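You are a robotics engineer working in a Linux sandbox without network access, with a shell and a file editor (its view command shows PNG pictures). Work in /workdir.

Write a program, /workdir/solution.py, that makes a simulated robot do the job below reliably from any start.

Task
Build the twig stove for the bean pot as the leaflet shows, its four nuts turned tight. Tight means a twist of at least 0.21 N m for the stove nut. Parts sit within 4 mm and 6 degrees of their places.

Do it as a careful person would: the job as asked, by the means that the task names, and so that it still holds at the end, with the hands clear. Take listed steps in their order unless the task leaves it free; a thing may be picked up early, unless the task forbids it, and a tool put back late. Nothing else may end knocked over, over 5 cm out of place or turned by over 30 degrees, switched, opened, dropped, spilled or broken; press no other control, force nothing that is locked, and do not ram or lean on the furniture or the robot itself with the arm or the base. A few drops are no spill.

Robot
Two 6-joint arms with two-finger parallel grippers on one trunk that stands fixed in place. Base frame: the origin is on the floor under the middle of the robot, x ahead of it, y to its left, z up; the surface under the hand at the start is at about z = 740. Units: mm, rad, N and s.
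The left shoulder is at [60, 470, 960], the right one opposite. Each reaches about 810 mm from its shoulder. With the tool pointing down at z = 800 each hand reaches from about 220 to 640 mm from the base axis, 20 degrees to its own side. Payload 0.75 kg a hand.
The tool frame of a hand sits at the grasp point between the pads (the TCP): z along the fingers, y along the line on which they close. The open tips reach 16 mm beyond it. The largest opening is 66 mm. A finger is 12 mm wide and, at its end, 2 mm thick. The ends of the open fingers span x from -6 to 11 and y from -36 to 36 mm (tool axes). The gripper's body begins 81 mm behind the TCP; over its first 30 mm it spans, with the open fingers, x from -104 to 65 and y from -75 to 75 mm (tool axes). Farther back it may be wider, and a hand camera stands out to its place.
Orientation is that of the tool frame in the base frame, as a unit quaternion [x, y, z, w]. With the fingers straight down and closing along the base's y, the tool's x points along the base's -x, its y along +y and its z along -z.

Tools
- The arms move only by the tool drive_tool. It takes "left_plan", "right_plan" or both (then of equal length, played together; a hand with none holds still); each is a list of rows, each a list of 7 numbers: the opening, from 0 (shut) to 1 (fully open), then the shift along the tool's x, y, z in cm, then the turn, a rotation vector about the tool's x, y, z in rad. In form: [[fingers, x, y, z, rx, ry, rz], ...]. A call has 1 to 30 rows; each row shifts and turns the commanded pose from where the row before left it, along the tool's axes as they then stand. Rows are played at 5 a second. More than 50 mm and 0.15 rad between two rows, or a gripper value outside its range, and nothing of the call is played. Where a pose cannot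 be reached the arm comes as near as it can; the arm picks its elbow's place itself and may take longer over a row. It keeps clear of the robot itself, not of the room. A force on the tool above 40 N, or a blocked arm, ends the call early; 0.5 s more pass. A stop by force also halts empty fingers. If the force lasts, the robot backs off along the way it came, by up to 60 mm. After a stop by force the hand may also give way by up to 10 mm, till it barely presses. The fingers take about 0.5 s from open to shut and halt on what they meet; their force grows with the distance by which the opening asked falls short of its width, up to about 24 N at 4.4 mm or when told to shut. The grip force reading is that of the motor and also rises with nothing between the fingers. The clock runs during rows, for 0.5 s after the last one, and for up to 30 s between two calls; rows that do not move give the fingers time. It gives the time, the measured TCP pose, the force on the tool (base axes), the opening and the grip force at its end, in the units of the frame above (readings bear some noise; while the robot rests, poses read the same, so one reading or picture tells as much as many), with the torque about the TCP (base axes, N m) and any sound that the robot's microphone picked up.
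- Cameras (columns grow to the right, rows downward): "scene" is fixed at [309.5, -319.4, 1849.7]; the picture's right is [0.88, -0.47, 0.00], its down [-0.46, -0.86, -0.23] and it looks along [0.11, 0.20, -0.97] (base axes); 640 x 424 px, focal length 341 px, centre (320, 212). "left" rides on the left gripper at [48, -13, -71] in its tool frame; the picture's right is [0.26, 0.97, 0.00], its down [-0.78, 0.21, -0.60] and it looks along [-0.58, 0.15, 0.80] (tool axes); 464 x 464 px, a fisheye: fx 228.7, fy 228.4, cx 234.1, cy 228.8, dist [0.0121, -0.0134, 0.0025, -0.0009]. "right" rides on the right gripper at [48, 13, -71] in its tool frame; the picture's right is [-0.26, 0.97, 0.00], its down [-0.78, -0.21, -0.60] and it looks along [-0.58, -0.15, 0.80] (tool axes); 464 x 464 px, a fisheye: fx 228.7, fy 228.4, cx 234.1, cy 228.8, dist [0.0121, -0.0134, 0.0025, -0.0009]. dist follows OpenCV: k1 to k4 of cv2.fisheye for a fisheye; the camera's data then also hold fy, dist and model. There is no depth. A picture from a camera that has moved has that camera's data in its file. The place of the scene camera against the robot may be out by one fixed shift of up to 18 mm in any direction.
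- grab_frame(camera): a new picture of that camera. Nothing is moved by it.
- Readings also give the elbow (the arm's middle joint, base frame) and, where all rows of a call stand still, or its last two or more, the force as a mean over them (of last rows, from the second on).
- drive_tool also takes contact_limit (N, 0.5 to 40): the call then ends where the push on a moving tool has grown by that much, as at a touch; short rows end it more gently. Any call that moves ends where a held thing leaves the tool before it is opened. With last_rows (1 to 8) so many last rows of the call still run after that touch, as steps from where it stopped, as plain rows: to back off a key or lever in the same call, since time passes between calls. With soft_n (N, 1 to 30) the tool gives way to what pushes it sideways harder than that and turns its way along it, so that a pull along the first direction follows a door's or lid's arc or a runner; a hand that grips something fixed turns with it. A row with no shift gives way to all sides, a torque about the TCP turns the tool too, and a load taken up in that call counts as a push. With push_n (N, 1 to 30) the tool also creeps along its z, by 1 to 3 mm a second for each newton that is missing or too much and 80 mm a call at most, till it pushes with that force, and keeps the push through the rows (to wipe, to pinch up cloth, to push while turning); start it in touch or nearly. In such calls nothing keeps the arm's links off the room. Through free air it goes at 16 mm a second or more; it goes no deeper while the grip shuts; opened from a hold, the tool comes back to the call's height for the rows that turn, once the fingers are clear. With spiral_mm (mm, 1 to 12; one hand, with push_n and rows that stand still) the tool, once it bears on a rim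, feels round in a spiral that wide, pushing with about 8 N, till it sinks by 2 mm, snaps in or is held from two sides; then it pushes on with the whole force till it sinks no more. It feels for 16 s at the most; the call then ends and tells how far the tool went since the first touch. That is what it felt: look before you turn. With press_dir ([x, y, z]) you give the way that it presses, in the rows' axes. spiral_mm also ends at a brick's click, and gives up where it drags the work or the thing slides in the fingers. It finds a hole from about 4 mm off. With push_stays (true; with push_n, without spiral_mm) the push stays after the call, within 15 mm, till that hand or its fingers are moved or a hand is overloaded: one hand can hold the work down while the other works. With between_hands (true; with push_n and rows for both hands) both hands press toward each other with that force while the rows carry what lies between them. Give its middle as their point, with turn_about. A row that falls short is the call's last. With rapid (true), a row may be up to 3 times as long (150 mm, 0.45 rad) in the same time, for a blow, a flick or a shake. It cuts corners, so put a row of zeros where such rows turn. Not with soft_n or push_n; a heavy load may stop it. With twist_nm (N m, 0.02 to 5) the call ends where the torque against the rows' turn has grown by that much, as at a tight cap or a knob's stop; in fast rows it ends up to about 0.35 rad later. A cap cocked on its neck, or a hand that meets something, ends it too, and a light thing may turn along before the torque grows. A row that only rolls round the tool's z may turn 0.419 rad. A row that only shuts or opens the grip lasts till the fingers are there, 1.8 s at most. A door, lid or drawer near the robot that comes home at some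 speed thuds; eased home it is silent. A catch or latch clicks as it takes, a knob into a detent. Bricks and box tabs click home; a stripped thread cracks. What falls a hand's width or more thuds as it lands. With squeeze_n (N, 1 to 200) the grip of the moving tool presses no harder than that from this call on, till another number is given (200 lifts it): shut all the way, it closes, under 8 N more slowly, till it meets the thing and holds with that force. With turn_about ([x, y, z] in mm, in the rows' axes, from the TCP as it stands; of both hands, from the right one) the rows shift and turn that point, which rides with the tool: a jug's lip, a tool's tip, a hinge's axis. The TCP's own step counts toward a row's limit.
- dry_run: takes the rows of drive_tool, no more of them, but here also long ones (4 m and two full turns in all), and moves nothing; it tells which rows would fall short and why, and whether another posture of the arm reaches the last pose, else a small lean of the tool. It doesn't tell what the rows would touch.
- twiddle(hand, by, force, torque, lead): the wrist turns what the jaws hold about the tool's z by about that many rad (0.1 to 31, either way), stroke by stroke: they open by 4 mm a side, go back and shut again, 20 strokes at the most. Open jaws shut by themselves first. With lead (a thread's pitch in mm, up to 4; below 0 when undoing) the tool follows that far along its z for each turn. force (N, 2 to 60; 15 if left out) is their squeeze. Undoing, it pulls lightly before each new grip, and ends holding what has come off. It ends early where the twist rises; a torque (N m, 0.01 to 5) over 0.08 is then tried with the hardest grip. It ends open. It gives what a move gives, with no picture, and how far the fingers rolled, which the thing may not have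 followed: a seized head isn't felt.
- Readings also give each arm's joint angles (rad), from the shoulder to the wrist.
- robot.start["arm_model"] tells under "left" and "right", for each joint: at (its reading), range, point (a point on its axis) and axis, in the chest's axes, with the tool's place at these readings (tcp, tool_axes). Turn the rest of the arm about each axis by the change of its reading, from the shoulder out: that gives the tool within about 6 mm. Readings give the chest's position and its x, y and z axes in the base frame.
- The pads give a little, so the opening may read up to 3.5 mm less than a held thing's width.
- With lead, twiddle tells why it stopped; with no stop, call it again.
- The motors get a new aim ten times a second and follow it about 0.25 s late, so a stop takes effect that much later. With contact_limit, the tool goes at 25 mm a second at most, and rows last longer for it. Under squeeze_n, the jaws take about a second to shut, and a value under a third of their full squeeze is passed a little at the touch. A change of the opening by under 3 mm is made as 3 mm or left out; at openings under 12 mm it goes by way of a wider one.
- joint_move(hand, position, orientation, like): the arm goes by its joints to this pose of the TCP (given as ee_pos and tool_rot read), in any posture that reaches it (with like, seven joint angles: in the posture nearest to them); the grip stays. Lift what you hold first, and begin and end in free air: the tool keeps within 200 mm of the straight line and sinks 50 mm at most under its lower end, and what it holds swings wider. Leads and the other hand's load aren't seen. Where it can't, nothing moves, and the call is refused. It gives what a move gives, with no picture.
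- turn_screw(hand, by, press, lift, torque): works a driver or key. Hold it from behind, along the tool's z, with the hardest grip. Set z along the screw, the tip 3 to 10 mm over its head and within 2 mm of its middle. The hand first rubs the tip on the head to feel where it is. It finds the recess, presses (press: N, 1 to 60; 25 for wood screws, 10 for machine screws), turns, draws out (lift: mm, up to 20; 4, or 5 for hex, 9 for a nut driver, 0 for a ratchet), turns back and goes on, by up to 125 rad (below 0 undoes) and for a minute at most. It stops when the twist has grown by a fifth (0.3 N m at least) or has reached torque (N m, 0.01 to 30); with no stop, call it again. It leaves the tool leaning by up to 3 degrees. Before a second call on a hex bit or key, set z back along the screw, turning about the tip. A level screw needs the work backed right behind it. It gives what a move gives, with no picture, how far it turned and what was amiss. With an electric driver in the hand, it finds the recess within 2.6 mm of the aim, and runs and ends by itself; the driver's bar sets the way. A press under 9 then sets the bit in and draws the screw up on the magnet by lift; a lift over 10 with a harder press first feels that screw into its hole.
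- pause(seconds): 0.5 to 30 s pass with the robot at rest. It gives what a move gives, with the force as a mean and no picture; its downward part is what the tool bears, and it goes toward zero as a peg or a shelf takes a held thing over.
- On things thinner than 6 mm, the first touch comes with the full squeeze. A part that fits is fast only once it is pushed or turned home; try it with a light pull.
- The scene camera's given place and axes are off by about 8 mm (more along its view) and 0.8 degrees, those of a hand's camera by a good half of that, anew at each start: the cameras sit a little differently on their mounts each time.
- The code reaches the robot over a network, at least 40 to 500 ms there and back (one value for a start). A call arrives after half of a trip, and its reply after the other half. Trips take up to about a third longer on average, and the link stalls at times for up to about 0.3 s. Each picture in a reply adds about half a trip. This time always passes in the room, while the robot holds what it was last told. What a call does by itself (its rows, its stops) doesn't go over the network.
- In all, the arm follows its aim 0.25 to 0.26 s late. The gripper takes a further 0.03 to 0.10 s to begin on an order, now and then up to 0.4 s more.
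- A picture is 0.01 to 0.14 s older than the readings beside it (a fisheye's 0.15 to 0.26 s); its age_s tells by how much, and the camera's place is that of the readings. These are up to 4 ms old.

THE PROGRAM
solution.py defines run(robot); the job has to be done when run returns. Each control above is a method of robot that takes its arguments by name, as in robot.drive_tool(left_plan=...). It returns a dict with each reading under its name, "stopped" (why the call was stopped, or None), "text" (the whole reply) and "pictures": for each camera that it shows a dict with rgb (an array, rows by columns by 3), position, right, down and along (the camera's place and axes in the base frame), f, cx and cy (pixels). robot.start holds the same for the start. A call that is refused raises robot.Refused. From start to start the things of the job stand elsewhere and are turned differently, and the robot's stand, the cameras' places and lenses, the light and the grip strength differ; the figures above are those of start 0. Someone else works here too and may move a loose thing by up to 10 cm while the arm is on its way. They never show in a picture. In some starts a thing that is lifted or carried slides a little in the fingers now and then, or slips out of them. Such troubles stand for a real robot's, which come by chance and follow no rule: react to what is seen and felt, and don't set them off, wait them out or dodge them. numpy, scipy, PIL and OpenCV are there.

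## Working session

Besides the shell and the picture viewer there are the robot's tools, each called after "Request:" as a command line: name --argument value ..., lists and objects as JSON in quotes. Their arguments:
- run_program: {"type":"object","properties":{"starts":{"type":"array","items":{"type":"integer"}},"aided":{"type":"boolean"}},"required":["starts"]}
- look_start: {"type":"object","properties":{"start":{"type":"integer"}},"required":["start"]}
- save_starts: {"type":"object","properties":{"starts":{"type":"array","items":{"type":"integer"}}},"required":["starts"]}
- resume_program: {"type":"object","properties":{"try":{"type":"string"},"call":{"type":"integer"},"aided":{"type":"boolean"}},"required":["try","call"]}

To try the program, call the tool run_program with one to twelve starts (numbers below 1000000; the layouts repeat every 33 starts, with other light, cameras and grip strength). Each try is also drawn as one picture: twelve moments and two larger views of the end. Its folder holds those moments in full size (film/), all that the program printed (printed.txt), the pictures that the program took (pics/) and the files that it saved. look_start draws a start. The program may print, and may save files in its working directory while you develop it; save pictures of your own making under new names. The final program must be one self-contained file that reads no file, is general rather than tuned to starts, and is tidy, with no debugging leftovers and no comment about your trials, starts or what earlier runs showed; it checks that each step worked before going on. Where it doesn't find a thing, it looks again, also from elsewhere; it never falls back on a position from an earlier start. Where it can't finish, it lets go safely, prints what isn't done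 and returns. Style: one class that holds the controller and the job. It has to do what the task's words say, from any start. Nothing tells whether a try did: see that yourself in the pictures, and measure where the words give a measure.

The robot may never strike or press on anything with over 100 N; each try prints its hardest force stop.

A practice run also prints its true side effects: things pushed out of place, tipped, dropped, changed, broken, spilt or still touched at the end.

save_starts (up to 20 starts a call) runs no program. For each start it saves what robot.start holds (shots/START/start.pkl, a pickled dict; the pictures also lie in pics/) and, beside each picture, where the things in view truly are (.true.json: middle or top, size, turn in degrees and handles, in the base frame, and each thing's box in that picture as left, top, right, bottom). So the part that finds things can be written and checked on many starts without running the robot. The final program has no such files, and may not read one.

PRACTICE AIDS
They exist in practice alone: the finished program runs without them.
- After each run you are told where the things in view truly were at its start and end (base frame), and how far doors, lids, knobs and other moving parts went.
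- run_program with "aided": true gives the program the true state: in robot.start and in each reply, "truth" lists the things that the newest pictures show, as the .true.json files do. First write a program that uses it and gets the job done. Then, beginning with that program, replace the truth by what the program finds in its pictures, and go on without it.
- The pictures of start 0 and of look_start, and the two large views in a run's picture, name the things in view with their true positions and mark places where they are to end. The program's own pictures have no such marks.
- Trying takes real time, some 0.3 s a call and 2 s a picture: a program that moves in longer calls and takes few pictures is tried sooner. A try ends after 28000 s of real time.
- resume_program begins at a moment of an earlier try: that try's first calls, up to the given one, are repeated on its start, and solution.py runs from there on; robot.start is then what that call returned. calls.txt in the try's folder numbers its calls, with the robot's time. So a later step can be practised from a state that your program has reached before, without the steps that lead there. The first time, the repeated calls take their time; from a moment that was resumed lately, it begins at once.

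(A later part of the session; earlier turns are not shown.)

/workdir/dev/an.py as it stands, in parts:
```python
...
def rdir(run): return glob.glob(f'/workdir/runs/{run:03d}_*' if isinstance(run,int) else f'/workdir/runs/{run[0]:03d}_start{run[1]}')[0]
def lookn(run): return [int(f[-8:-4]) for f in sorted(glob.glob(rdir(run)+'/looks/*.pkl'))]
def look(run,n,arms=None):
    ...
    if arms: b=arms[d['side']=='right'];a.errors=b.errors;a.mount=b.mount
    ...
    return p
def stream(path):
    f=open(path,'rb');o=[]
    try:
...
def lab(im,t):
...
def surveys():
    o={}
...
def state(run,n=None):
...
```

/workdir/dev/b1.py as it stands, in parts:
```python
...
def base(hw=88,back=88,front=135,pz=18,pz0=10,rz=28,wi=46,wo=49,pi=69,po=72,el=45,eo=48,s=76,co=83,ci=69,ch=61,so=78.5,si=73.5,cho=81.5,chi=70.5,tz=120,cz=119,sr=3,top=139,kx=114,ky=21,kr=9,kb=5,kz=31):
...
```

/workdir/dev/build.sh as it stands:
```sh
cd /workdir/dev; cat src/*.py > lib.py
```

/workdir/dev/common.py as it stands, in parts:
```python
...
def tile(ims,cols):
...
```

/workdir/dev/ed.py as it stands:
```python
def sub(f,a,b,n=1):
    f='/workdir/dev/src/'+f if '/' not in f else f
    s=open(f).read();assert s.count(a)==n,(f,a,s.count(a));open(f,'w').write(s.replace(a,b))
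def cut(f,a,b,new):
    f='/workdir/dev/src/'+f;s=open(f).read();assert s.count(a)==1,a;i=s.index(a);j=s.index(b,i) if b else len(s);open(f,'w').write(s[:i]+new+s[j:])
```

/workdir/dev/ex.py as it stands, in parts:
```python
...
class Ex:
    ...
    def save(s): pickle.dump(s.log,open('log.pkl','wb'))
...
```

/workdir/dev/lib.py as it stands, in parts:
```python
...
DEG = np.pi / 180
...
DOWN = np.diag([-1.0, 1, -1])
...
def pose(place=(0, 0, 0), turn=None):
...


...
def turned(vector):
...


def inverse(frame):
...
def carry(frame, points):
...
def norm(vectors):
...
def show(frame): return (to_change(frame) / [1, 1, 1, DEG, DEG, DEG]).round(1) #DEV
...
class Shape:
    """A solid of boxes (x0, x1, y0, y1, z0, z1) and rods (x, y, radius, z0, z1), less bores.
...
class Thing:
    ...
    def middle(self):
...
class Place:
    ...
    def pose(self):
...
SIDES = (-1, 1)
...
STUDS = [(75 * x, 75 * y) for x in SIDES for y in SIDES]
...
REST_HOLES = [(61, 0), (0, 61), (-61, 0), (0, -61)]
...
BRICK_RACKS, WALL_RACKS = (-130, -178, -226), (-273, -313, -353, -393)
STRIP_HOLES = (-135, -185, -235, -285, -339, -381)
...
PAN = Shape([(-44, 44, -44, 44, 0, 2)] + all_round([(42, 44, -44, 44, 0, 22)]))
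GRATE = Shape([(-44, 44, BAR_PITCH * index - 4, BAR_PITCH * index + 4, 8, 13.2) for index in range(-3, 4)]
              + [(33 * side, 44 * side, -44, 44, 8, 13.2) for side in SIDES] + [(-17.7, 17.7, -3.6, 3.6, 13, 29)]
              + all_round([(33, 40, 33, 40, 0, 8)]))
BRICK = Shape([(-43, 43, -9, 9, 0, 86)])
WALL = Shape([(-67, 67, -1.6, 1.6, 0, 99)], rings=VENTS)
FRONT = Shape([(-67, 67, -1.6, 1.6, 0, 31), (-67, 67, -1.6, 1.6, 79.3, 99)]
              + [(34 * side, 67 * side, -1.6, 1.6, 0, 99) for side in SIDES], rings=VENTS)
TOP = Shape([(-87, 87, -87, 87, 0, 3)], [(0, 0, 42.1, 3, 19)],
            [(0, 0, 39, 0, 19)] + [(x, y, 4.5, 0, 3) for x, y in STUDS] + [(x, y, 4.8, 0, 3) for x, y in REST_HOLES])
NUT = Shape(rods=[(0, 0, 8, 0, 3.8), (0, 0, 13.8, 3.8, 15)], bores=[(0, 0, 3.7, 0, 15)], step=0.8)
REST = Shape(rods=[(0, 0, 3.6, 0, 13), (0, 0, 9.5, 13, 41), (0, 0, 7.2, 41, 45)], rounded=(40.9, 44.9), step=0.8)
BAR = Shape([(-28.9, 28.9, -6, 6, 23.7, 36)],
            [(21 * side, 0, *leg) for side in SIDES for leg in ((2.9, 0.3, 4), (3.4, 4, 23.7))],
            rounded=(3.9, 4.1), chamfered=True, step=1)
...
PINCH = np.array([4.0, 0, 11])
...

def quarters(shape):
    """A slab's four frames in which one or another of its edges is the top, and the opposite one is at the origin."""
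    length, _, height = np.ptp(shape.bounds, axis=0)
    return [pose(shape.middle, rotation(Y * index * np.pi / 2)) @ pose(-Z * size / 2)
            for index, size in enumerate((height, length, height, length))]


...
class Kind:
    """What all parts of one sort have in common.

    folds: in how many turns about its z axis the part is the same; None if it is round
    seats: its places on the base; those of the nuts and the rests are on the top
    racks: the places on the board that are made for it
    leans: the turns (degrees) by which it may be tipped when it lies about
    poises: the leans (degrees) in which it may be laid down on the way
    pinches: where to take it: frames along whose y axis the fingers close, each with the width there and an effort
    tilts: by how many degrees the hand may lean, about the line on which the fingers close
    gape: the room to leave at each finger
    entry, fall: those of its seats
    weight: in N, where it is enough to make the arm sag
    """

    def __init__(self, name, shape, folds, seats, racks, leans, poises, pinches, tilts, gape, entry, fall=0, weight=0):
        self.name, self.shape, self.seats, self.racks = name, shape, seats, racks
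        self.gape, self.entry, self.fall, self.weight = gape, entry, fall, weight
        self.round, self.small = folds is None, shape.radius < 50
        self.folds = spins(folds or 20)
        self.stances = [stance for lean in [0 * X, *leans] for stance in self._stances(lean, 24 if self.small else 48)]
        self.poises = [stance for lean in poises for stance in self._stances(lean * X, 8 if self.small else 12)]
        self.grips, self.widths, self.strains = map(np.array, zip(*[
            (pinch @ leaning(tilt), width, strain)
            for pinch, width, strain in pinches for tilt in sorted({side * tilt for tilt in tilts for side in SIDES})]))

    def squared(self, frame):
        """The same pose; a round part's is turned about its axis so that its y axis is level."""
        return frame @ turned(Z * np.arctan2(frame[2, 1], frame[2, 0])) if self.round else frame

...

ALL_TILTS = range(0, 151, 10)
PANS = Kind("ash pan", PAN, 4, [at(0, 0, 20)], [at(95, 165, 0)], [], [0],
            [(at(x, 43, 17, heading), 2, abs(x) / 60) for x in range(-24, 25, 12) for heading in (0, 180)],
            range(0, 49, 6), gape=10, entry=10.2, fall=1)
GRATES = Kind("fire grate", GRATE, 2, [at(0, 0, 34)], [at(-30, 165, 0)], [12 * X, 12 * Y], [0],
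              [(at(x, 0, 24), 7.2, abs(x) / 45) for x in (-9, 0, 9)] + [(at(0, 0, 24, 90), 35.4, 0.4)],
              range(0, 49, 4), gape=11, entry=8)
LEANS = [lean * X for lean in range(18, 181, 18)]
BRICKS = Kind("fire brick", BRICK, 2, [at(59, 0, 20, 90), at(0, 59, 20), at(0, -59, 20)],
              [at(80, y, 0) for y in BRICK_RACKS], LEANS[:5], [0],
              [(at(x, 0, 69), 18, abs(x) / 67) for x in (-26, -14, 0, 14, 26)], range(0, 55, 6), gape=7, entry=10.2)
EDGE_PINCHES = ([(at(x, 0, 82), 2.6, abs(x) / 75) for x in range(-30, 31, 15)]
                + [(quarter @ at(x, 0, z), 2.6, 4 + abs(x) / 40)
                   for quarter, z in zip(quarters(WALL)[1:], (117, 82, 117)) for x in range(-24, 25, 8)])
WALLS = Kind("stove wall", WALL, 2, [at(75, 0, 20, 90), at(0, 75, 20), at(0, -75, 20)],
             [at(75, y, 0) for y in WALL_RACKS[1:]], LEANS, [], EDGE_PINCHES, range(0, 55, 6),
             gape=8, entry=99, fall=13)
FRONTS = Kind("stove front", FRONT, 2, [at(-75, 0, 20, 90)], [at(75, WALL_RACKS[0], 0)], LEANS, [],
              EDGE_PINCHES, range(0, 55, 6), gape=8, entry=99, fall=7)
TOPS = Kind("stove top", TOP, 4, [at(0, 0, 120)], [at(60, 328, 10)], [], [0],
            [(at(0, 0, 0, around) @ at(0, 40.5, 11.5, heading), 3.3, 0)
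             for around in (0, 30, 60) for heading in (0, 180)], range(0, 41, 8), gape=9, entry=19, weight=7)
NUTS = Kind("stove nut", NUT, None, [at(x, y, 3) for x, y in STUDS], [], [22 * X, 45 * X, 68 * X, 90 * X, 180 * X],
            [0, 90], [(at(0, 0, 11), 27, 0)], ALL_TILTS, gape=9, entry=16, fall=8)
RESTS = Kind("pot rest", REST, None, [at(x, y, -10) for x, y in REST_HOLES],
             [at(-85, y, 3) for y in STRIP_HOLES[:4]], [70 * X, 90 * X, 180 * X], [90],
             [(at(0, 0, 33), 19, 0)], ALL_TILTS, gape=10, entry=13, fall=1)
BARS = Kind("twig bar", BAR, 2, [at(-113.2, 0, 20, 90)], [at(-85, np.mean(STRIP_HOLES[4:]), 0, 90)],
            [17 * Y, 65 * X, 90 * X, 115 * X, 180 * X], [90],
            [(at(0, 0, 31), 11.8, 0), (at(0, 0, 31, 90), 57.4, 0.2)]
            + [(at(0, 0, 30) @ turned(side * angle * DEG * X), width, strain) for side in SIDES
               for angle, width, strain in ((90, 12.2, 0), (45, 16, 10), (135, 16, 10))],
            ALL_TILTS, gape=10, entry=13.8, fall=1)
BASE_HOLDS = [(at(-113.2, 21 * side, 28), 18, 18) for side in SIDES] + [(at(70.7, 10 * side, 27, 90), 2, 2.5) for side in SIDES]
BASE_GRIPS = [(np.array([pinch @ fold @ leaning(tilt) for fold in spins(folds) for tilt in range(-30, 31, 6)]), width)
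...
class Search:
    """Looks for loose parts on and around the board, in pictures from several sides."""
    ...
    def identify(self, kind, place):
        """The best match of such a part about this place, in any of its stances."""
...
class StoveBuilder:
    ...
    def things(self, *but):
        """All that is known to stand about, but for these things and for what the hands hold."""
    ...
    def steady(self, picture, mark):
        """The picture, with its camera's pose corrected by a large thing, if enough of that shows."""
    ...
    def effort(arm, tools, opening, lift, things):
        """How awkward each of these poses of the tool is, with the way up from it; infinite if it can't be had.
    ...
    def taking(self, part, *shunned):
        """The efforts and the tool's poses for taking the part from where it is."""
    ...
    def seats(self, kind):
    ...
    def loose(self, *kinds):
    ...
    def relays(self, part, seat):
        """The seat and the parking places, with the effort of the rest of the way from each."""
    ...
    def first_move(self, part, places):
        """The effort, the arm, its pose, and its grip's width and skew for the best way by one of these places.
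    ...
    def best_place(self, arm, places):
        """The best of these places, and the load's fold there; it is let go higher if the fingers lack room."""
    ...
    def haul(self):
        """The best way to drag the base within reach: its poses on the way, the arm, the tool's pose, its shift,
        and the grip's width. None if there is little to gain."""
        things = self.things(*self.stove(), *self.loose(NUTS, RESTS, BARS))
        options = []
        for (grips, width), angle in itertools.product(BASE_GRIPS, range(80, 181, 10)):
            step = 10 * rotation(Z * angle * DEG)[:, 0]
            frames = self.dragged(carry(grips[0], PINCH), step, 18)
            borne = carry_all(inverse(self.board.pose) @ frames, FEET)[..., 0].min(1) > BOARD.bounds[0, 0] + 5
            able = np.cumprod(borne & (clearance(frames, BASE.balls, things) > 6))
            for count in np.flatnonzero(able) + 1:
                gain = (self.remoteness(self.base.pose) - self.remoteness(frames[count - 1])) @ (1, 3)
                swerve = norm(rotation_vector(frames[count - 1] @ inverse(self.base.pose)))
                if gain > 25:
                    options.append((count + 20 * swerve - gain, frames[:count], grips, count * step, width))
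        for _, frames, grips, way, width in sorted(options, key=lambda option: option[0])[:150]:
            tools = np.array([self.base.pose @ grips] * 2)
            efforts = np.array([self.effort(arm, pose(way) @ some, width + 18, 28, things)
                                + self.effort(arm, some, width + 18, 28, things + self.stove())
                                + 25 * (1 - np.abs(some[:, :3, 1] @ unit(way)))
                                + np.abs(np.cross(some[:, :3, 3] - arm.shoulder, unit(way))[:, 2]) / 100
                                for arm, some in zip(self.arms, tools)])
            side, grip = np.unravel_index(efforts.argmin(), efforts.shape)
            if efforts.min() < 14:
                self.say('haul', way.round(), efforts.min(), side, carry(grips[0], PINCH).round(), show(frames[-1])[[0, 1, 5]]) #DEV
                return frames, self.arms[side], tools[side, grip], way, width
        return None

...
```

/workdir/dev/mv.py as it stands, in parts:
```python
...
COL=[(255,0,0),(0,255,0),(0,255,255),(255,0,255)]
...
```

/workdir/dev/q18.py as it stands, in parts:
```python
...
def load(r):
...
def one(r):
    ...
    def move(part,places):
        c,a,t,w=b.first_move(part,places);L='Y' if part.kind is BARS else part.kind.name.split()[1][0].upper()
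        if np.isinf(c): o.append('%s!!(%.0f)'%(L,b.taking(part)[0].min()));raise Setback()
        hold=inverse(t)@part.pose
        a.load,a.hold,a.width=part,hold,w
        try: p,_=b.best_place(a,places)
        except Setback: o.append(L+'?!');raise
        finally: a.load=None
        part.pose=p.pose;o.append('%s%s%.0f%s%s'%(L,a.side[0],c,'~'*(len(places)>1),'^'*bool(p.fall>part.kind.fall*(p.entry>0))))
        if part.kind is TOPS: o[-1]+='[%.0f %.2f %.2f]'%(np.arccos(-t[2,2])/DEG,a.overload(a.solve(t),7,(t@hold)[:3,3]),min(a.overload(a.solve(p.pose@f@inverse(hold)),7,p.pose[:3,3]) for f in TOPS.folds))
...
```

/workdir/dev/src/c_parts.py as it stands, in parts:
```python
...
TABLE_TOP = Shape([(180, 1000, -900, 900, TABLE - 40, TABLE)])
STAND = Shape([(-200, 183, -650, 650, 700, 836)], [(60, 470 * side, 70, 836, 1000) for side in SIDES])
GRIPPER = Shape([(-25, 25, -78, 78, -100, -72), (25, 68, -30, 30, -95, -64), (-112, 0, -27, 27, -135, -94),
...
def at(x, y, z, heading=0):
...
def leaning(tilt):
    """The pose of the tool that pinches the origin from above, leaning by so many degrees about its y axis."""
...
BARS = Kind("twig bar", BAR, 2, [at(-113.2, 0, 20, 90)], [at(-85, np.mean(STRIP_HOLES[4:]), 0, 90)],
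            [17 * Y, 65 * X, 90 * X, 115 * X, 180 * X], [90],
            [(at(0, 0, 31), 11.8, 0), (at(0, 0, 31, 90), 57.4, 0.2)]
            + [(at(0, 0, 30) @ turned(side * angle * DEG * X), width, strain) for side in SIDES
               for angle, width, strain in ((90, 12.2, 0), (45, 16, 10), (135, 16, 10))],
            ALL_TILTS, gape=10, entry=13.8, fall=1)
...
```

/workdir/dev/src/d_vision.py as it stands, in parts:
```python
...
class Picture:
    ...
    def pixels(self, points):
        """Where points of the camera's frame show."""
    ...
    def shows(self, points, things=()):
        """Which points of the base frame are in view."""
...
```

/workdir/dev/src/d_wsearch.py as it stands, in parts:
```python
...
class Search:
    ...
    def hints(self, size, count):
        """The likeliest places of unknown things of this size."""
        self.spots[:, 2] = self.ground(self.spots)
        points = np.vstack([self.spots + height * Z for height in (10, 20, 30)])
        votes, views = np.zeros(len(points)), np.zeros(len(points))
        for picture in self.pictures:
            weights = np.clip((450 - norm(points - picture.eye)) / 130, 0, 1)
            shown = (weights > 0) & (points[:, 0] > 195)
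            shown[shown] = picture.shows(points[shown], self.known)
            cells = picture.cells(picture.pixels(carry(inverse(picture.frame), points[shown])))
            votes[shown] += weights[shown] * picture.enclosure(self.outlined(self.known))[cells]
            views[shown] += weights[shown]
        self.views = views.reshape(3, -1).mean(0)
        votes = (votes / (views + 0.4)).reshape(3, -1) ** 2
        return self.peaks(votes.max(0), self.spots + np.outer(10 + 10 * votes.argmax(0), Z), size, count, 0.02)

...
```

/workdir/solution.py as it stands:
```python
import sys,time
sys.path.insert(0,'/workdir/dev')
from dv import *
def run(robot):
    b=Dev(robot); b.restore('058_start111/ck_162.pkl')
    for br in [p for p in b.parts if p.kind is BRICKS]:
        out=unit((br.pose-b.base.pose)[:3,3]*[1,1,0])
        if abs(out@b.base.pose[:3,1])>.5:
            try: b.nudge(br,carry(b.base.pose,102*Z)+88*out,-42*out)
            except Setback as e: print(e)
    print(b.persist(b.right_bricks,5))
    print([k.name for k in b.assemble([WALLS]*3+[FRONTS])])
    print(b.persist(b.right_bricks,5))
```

View /workdir/view/a.png

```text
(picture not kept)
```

```bash
cd /workdir/dev; cat > /tmp/e.py <<'E'
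from an import *
r=(58,107)
b=state(r,799);P=np.array([212.,-333,756]);ims=[];last=-99
for n in lookn(r):
    if n>850: break
    d=pickle.load(open(rdir(r)+'/looks/%04d.pkl'%n,'rb'))
    if norm(np.array(d['data']['position'])-P)>330 or n-last<12: continue
    p=look(r,n,b.arms)
    if not p.shows(P[None])[0]: continue
    u=p.pixels(carry(inverse(p.frame),P));k=int(60*228/norm(p.eye-P));last=n
    ims.append(lab(cv2.resize(cv2.getRectSubPix(p.rgb,(2*k,2*k),tuple(map(float,u))),(230,230),interpolation=cv2.INTER_CUBIC),n))
print(len(ims));A=tile(ims[:24],8)
o=[]
for n in (806,808):
    p=look(r,n,b.arms);p=b.steady(p,b.board);im=up(p.rgb,2)
    for k,(x,z) in enumerate(((183,836),(183,776),(180,740))):
        for u in p.pixels(carry(inverse(p.frame),[(x,y,z) for y in range(-650,-100,10)]))*2: cv2.circle(im,tuple(np.round(u).astype(int)),1,COL[k],-1)
    o.append(im[:,:920])
save('a.png',np.vstack([A,np.hstack(o)]))
E
timeout 300 python - < /tmp/e.py
```

```text
4
```

View /workdir/view/a.png

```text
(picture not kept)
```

```bash
cd /workdir/dev; cat > /tmp/e.py <<'E'
from ed import sub
sub('c_parts.py','STAND = Shape([(-200, 183, -650, 650, 700, 836)]','STAND = Shape([(-200, 181, -650, 650, 775, 836)]')
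E
python - < /tmp/e.py; sh build.sh; cat > /tmp/e.py <<'E'
from an import *
for d in sorted(glob.glob('/workdir/runs/*_start*')):
    s=int(d.split('start')[1])
    if s%33!=8 or not os.path.exists(d+'/replies.pkl'): continue
    o=[];last=None;t=0
    for n,k,kw,rep in stream(d+'/replies.pkl'):
        t=rep.get('time',t)
        for x in rep.get('truth') or []:
            if x['name']=='twig bar':
                c=np.round(x['centre'])
                if last is None or norm(c-last)>1.5: o.append([n,round(t),c.tolist(),0]);last=c
                o[-1][3]=round(t)
    print(d[-13:],o)
r=(58,107)
b=state(r,799);bar=b.loose(BARS)[0]
b.step=BARS
ps=[b.steady(look(r,n,b.arms),b.board) for n in (806,808)]
s=Search(ps,b.board,b.things(bar))
m=s.identify(BARS,np.array([204.,-340,752]));bar.pose=m.pose
arm=b.right;res=[]
for x in (-20,-10,0,10,20):
  for ang in range(0,360,15):
    for gape in (6,8,10):
      tools=np.array([bar.pose@at(x,0,30)@turned(ang*DEG*X)@at(0,0,0,h)@leaning(t) for h in (0,180) for t in range(-70,71,10)])
      e=b.effort(arm,tools,13+2*gape,25,b.things(bar))
      if np.isfinite(e.min()): res.append((float(round(e.min(),1)),x,ang,gape,int(e.argmin()%15*10-70)))
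print(sorted(res)[:25])
for r in surveys():
    ps=pickle.load(open('/tmp/parts%d.pkl'%r[1],'rb')) if os.path.exists('/tmp/parts%d.pkl'%r[1]) else []
    print(r[1],[(p.kind.name[-3:],p.middle.round().astype(int).tolist(),round(float(p.pose[2,2]),2)) for p in ps if p.kind.name=='twig bar' and p.pose[2,2]>.8 and p.middle[0]<290 or p.middle[0]<225],end='; ')
E
timeout 500 python - < /tmp/e.py
```

```text
s/020_start41 [[1, 2, [221.0, -327.0, 764.0], 80]]
/058_start107 [[1, 2, [221.0, -327.0, 764.0], 91], [39, 92, [205.0, -340.0, 752.0], 2613]]
s/061_start41 [[1, 2, [221.0, -327.0, 764.0], 141], [60, 144, [189.0, -349.0, 758.0], 1003]]
[(7.9, 10, 225, 6, 10), (8.0, 0, 225, 6, 20)]
33 []; 34 []; 35 []; 36 [('est', [217, -173, 763], 1.0), ('est', [218, -409, 763], 1.0)]; 37 [('bar', [256, -235, 770], 1.0), ('est', [212, -195, 763], 1.0)]; 38 []; 39 [('nut', [222, 16, 761], 1.0), ('est', [212, -322, 764], 1.0), ('nut', [208, 209, 754], 0.54)]; 40 []; 41 [('nut', [224, 241, 760], 1.0), ('bar', [223, -326, 764], 0.95), ('est', [212, -150, 764], 1.0), ('est', [216, -243, 764], 1.0)]; 42 []; 43 [('bar', [263, -463, 769], 1.0), ('nut', [210, 184, 748], 1.0)]; 44 [('nut', [225, 236, 760], 1.0)]; 45 []; 46 []; 47 [('bar', [245, -63, 773], 1.0)]; 48 [('bar', [258, -387, 767], 1.0)]; 49 []; 50 []; 51 []; 52 [('nut', [214, 146, 755], 0.51), ('est', [210, -211, 763], 1.0), ('bar', [247, -458, 770], 1.0)]; 53 []; 54 []; 55 []; 56 []; 57 [('nut', [208, 251, 750], 0.94), ('est', [212, -198, 763], 1.0)]; 58 []; 59 []; 60 [('est', [211, -24, 764], 1.0)]; 61 []; 62 []; 63 [('bar', [210, -401, 758], 1.0)]; 64 []; 65 [('nut', [208, -23, 750], 0.88), ('bar', [231, -235, 769], 1.0)]; 
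```

```bash
cd /workdir/dev; cat > /tmp/e.py <<'E'
from ed import sub,cut
sub('c_parts.py','''def quarters(shape):''','''def grips(pinches, tilts):
    """The tool's poses on a part, each with the width there and an effort.

    pinches: frames along whose y axis the fingers close, each with the width and an effort
    tilts: by how many degrees the hand may lean either way about that axis
    """
    return [(pinch @ leaning(tilt), width, strain) for pinch, width, strain in pinches
            for tilt in sorted({side * tilt for tilt in tilts for side in SIDES})]


def quarters(shape):''')
sub('c_parts.py','''    pinches: where to take it: frames along whose y axis the fingers close, each with the width there and an effort
    tilts: by how many degrees the hand may lean, about the line on which the fingers close
''','''    holds: the grips by which it can be taken
''')
sub('c_parts.py','poises, pinches, tilts, gape, entry, fall=0, weight=0):','poises, holds, gape, entry, fall=0, weight=0):')
cut('c_parts.py','        self.grips, self.widths, self.strains =','\n    def squared','        self.grips, self.widths, self.strains = map(np.array, zip(*holds))\n')
cut('c_parts.py','ALL_TILTS = ','BASE_HOLDS =','''ALL_TILTS = range(0, 151, 10)
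LEANS = [lean * X for lean in range(18, 181, 18)]
EDGE_GRIPS = grips([(at(x, 0, 82), 2.6, abs(x) / 75) for x in range(-30, 31, 15)]
                   + [(quarter @ at(x, 0, z), 2.6, 4 + abs(x) / 40) for x in range(-24, 25, 8)
                      for quarter, z in zip(quarters(WALL)[1:], (117, 82, 117))], range(0, 55, 6))
PANS = Kind("ash pan", PAN, 4, [at(0, 0, 20)], [at(95, 165, 0)], [], [0],
            grips([(at(x, 43, 17, heading), 2, abs(x) / 60) for x in range(-24, 25, 12) for heading in (0, 180)],
                  range(0, 49, 6)), gape=10, entry=10.2, fall=1)
GRATES = Kind("fire grate", GRATE, 2, [at(0, 0, 34)], [at(-30, 165, 0)], [12 * X, 12 * Y], [0],
              grips([(at(x, 0, 24), 7.2, abs(x) / 45) for x in (-9, 0, 9)] + [(at(0, 0, 24, 90), 35.4, 0.4)],
                    range(0, 49, 4)), gape=11, entry=8)
BRICKS = Kind("fire brick", BRICK, 2, [at(59, 0, 20, 90), at(0, 59, 20), at(0, -59, 20)],
              [at(80, y, 0) for y in BRICK_RACKS], LEANS[:5], [0],
              grips([(at(x, 0, 69), 18, abs(x) / 67) for x in (-26, -14, 0, 14, 26)], range(0, 55, 6)),
              gape=7, entry=10.2)
WALLS = Kind("stove wall", WALL, 2, [at(75, 0, 20, 90), at(0, 75, 20), at(0, -75, 20)],
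             [at(75, y, 0) for y in WALL_RACKS[1:]], LEANS, [], EDGE_GRIPS, gape=8, entry=99, fall=13)
FRONTS = Kind("stove front", FRONT, 2, [at(-75, 0, 20, 90)],
              [at(75, WALL_RACKS[0], 0)], LEANS, [], EDGE_GRIPS, gape=8, entry=99, fall=7)
TOPS = Kind("stove top", TOP, 4, [at(0, 0, 120)], [at(60, 328, 10)], [], [0],
            grips([(at(0, 0, 0, around) @ at(0, 40.5, 11.5, heading), 3.3, 0)
                   for around in (0, 30, 60) for heading in (0, 180)], range(0, 41, 8)), gape=9, entry=19, weight=7)
NUTS = Kind("stove nut", NUT, None, [at(x, y, 3) for x, y in STUDS], [], [22 * X, 45 * X, 68 * X, 90 * X, 180 * X],
            [0, 90], grips([(at(0, 0, 11), 27, 0)], ALL_TILTS), gape=9, entry=16, fall=8)
RESTS = Kind("pot rest", REST, None, [at(x, y, -10) for x, y in REST_HOLES],
             [at(-85, y, 3) for y in STRIP_HOLES[:4]], [70 * X, 90 * X, 180 * X], [90],
             grips([(at(0, 0, 33), 19, 0)], ALL_TILTS), gape=10, entry=13, fall=1)
BARS = Kind("twig bar", BAR, 2, [at(-113.2, 0, 20, 90)], [at(-85, np.mean(STRIP_HOLES[4:]), 0, 90)],
            [17 * Y, 65 * X, 90 * X, 115 * X, 180 * X], [90],
            grips([(at(0, 0, 31), 11.8, 0), (at(0, 0, 31, 90), 57.4, 0.2)]
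                  + [(at(0, 0, 30) @ turned(side * 90 * DEG * X), 12.2, 0) for side in SIDES], ALL_TILTS)
            + grips([(at(21, 0, 9, heading) @ pose(turn=DOWN), 6.8, 4) for heading in range(0, 360, 30)],
                    range(0, 81, 10)), gape=10, entry=13.8, fall=1)
''')
sub('j_job.py','''        for (grips, width), angle in''','''        for (holds, width), angle in''')
sub('j_job.py','carry(grips[0], PINCH)','carry(holds[0], PINCH)',2)
sub('j_job.py','frames[:count], grips, count','frames[:count], holds, count')
sub('j_job.py','for _, frames, grips, way','for _, frames, holds, way')
sub('j_job.py','self.base.pose @ grips]','self.base.pose @ holds]')
E
python - < /tmp/e.py; sh build.sh; grep -n "\bgrips\b" lib.py | grep -v "grips(\|\.grips"; cat > /tmp/e.py <<'E'
from an import *
def plan(b,bar):
    b.step=BARS;seat=b.seats(BARS)[0]
    for i in range(4):
        t0=time.time();places=b.relays(bar,seat);c,a,t,w,_=b.first_move(bar,places)
        print('take',b.taking(bar)[0].min(),'move',c,a.side,w,show(t),time.time()-t0)
        if np.isinf(c): break
        a.load,a.hold,a.width=bar,inverse(t)@bar.pose,w
        p,f=b.best_place(a,places);a.load=None;bar.pose=p.pose;print('  to',bar.middle,bar.pose[2,:3],(p.pose@f@inverse(a.hold))[2,:3])
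        if p.host is b.base: break
r=(58,107)
b=state(r,799);bar=b.loose(BARS)[0]
ps=[b.steady(look(r,n,b.arms),b.board) for n in (806,808)]
s=Search(ps,b.board,b.things(bar))
m=s.identify(BARS,np.array([204.,-340,752]));bar.pose=m.pose
plan(b,bar)
for h in (-60,-75,-90,-45):
    bar.pose=at(189,-349,776,h)@turned(np.pi*X)
    print(h);plan(b,bar)
E
timeout 500 python - < /tmp/e.py
```

```text
462:    holds: the grips by which it can be taken
take 5.104001768714062 move 18.9466367552994 right 6.8 [ 228.6 -348.3  769.9   42.6 -156.2    6.7] 8.880930423736572
  to [ 396.45 -200.31  757.79] [-0.  1. -0.] [ 0.64  0.   -0.77]
take 1.492021104539461 move 3.395061622499821 right 57.4 [ 373.5 -200.5  767.3 -169.    -0.6  -61.6] 6.879098653793335
  to [330.29 -12.48 790.37] [0. 0. 1.] [-0.77  0.   -0.64]
-60
take 4.467911113762044 move 19.245105380617403 right 6.8 [ 208.3 -362.1  772.9   36.4 -136.    13.3] 8.553879499435425
  to [ 365.53 -348.54  757.71] [ 0.  1. -0.] [-0.77  0.   -0.64]
take 1.4920034189706657 move 4.635907371614998 right 57.4 [ 365.7 -370.4  768.8 -110.  -110.8  -29.6] 8.434206485748291
  to [330.29 -12.48 790.37] [0. 0. 1.] [-0.87  0.   -0.5 ]
-75
take 4.790755185475912 move 19.43883965127713 right 6.8 [ 204.2 -366.7  772.9   18.3 -139.     6.7] 8.33809518814087
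  to [ 365.53 -348.54  757.71] [ 0.  1. -0.] [-0.77  0.   -0.64]
take 1.4920034189706657 move 4.635907371614998 right 57.4 [ 365.7 -370.4  768.8 -110.  -110.8  -29.6] 10.117907285690308
  to [330.29 -12.48 790.37] [0. 0. 1.] [-0.87  0.   -0.5 ]
-90
take 2.7041397430608134 move 17.835829040572044 right 57.4 [ 199.1 -349.   755.4    0.  -140.     0. ] 10.241978406906128
  to [ 365.53 -348.54  757.71] [ 0.  1. -0.] [-0.77  0.   -0.64]
take 1.4920034189706657 move 4.635907371614998 right 57.4 [ 365.7 -370.4  768.8 -110.  -110.8  -29.6] 9.909403800964355
  to [330.29 -12.48 790.37] [0. 0. 1.] [-0.87  0.   -0.5 ]
-45
take 4.382037136022667 move 20.94679070526618 right 6.8 [ 211.  -356.7  774.8   54.3 -131.    19.7] 9.848263025283813
  to [ 365.53 -348.54  757.71] [ 0.  1. -0.] [-0.77  0.   -0.64]
take 1.4920034189706657 move 4.635907371614998 right 57.4 [ 365.7 -370.4  768.8 -110.  -110.8  -29.6] 10.286530017852783
  to [330.29 -12.48 790.37] [0. 0. 1.] [-0.87  0.   -0.5 ]
```

```bash
cd /workdir/dev; cat > /tmp/e.py <<'E'
from ed import sub,cut
sub('d_wsearch.py','(points[:, 0] > 195)','(points[:, 0] > 185)')
E
python - < /tmp/e.py; sh build.sh; sed -i 's/c,a,t,w=b.first_move/c,a,t,w,_=b.first_move/' q18.py; timeout 570 python q18.py
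```

```text
33 DRAGl[-47.  17.]>[443. -50.  -2.][0. 0.] Tl1[24 -0.24 0.23] t29 t29 37s
34 DRAGl[-59.  10.]>[439.  11.   1.][0. 0.] Tl0[8 -0.26 0.13] t29 t29 46s
35 DRAGl[-89.  16.]>[457.   6.   0.][12.  0.] Tl1[16 -0.13 0.14] t29 t29 50s
36 Tl1[32 -0.15 0.22] t29 t29 32s
37 DRAGr[-66.  24.]>[380. -92.  -3.][0. 0.] Tl1[24 -0.31 0.23] t29 t29 t29 42s
38 DRAGr[-49.   9.]>[443. -46.  -1.][0. 0.] Tl1[24 -0.22 0.22] t29 t29 t8 28s
39 DRAGr[-59.  10.]>[382. -90.   1.][0. 0.] Tl1[24 -0.28 0.24] t29 t29 t29 30s
40 DRAGl[-89.  16.]>[450.  11.   1.][5. 0.] Tl1[16 -0.16 0.12] t29 t29 41s
41 Tl1[15 -0.46 0.17] t29 t29 22s
42 DRAGr[-48. 132.]>[474. -25. -28.][29.  0.] Tl1[24 -0.07 0.23] t29 t29 t6 t29 44s
43 DRAGr[-69.  12.]>[ 310.  -84. -179.][0. 0.] Tl1[15 -0.10 0.14] t29 t29 t29 t29 37s
44 Tl1[16 -0.28 0.12] t29 t29 39s
45 Tl1[24 -0.43 0.24] t29 t29 Yr10~ 37s
46 DRAGr[-49.   9.]>[436. -46.   0.][0. 0.] Tl1[24 -0.27 0.21] t29 t29 40s
47 Tl1[16 -0.18 0.15] t29 t29 33s
48 Tl1[16 -0.26 0.16] t29 22s
49 DRAGr[-49.   9.]>[438. -54.  -0.][0. 0.] Tl1[24 -0.25 0.24] t29 t29 Nl9~ Rr8~ 44s
50 DRAGl[-89.  16.]>[451.  -5.   1.][6. 0.] Tl1[16 -0.14 0.17] t29 t29 41s
51 Tl1[24 -0.13 0.18] t29 t29 t29 42s
52 DRAGr[-20.   3.]>[424. -60.   0.][0. 0.] Tl1[24 -0.11 0.23] t29 t29 t29 25s
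53 DRAGl[-89.  16.]>[453.   1.   0.][8. 0.] Tl1[16 -0.13 0.15] t29 t29 39s
54 DRAGl[-19.   7.]>[458. -46.  -2.][13.  3.] Tl1[24 -0.28 0.25] t29 t29 30s
55 DRAGr[-51. 141.]>[403. -82. -28.][0. 1.] Tl2[24 -0.17 0.26] t29 t29 t29 37s
56 DRAGr[-89.  16.]>[450. -40.   1.][5. 0.] Tl1[24 -0.12 0.23] t29 t29 35s
57 Nr16~^ DRAGr[-49.   9.]>[395. -84.   1.][0. 0.] Tl1[24 -0.12 0.24] t29 t29 t29 40s
58 DRAGr[-39.   7.]>[443. -50.   0.][0. 0.] Tl1[24 -0.29 0.23] t29 t29 Rr8~ 37s
59 DRAGl[-49.   9.]>[443.  -1.   0.][0. 0.] Tl1[16 -0.12 0.14] t29 t29 47s
60 Tl1[24 -0.17 0.25] t29 t8 t29 Yr11~ 42s
61 DRAGl[-89.  16.]>[489.  37.  -0.][44.  0.] Br8~ Tl1[32 -0.07 0.10] t29 t29 t8 39s
62 DRAGl[-89.  16.]>[457.   5.   1.][12.  0.] Tl1[16 -0.13 0.15] t29 t29 32s
```

```bash
cd /workdir; cp dev/stub_full.py solution.py; cat solution.py; cp -r dev/src dev/old/src_063; df -h /workdir | tail -1
```

```text
import sys,time
sys.path.insert(0,'/workdir/dev')
from dv import *
import lib
lib.print=lambda *a:None
Dev.MOST=20
def run(robot):
    try: Dev(robot).build()
    except SystemExit as x: print(x)
/dev/vda        252G   13G   69G  16% /
```

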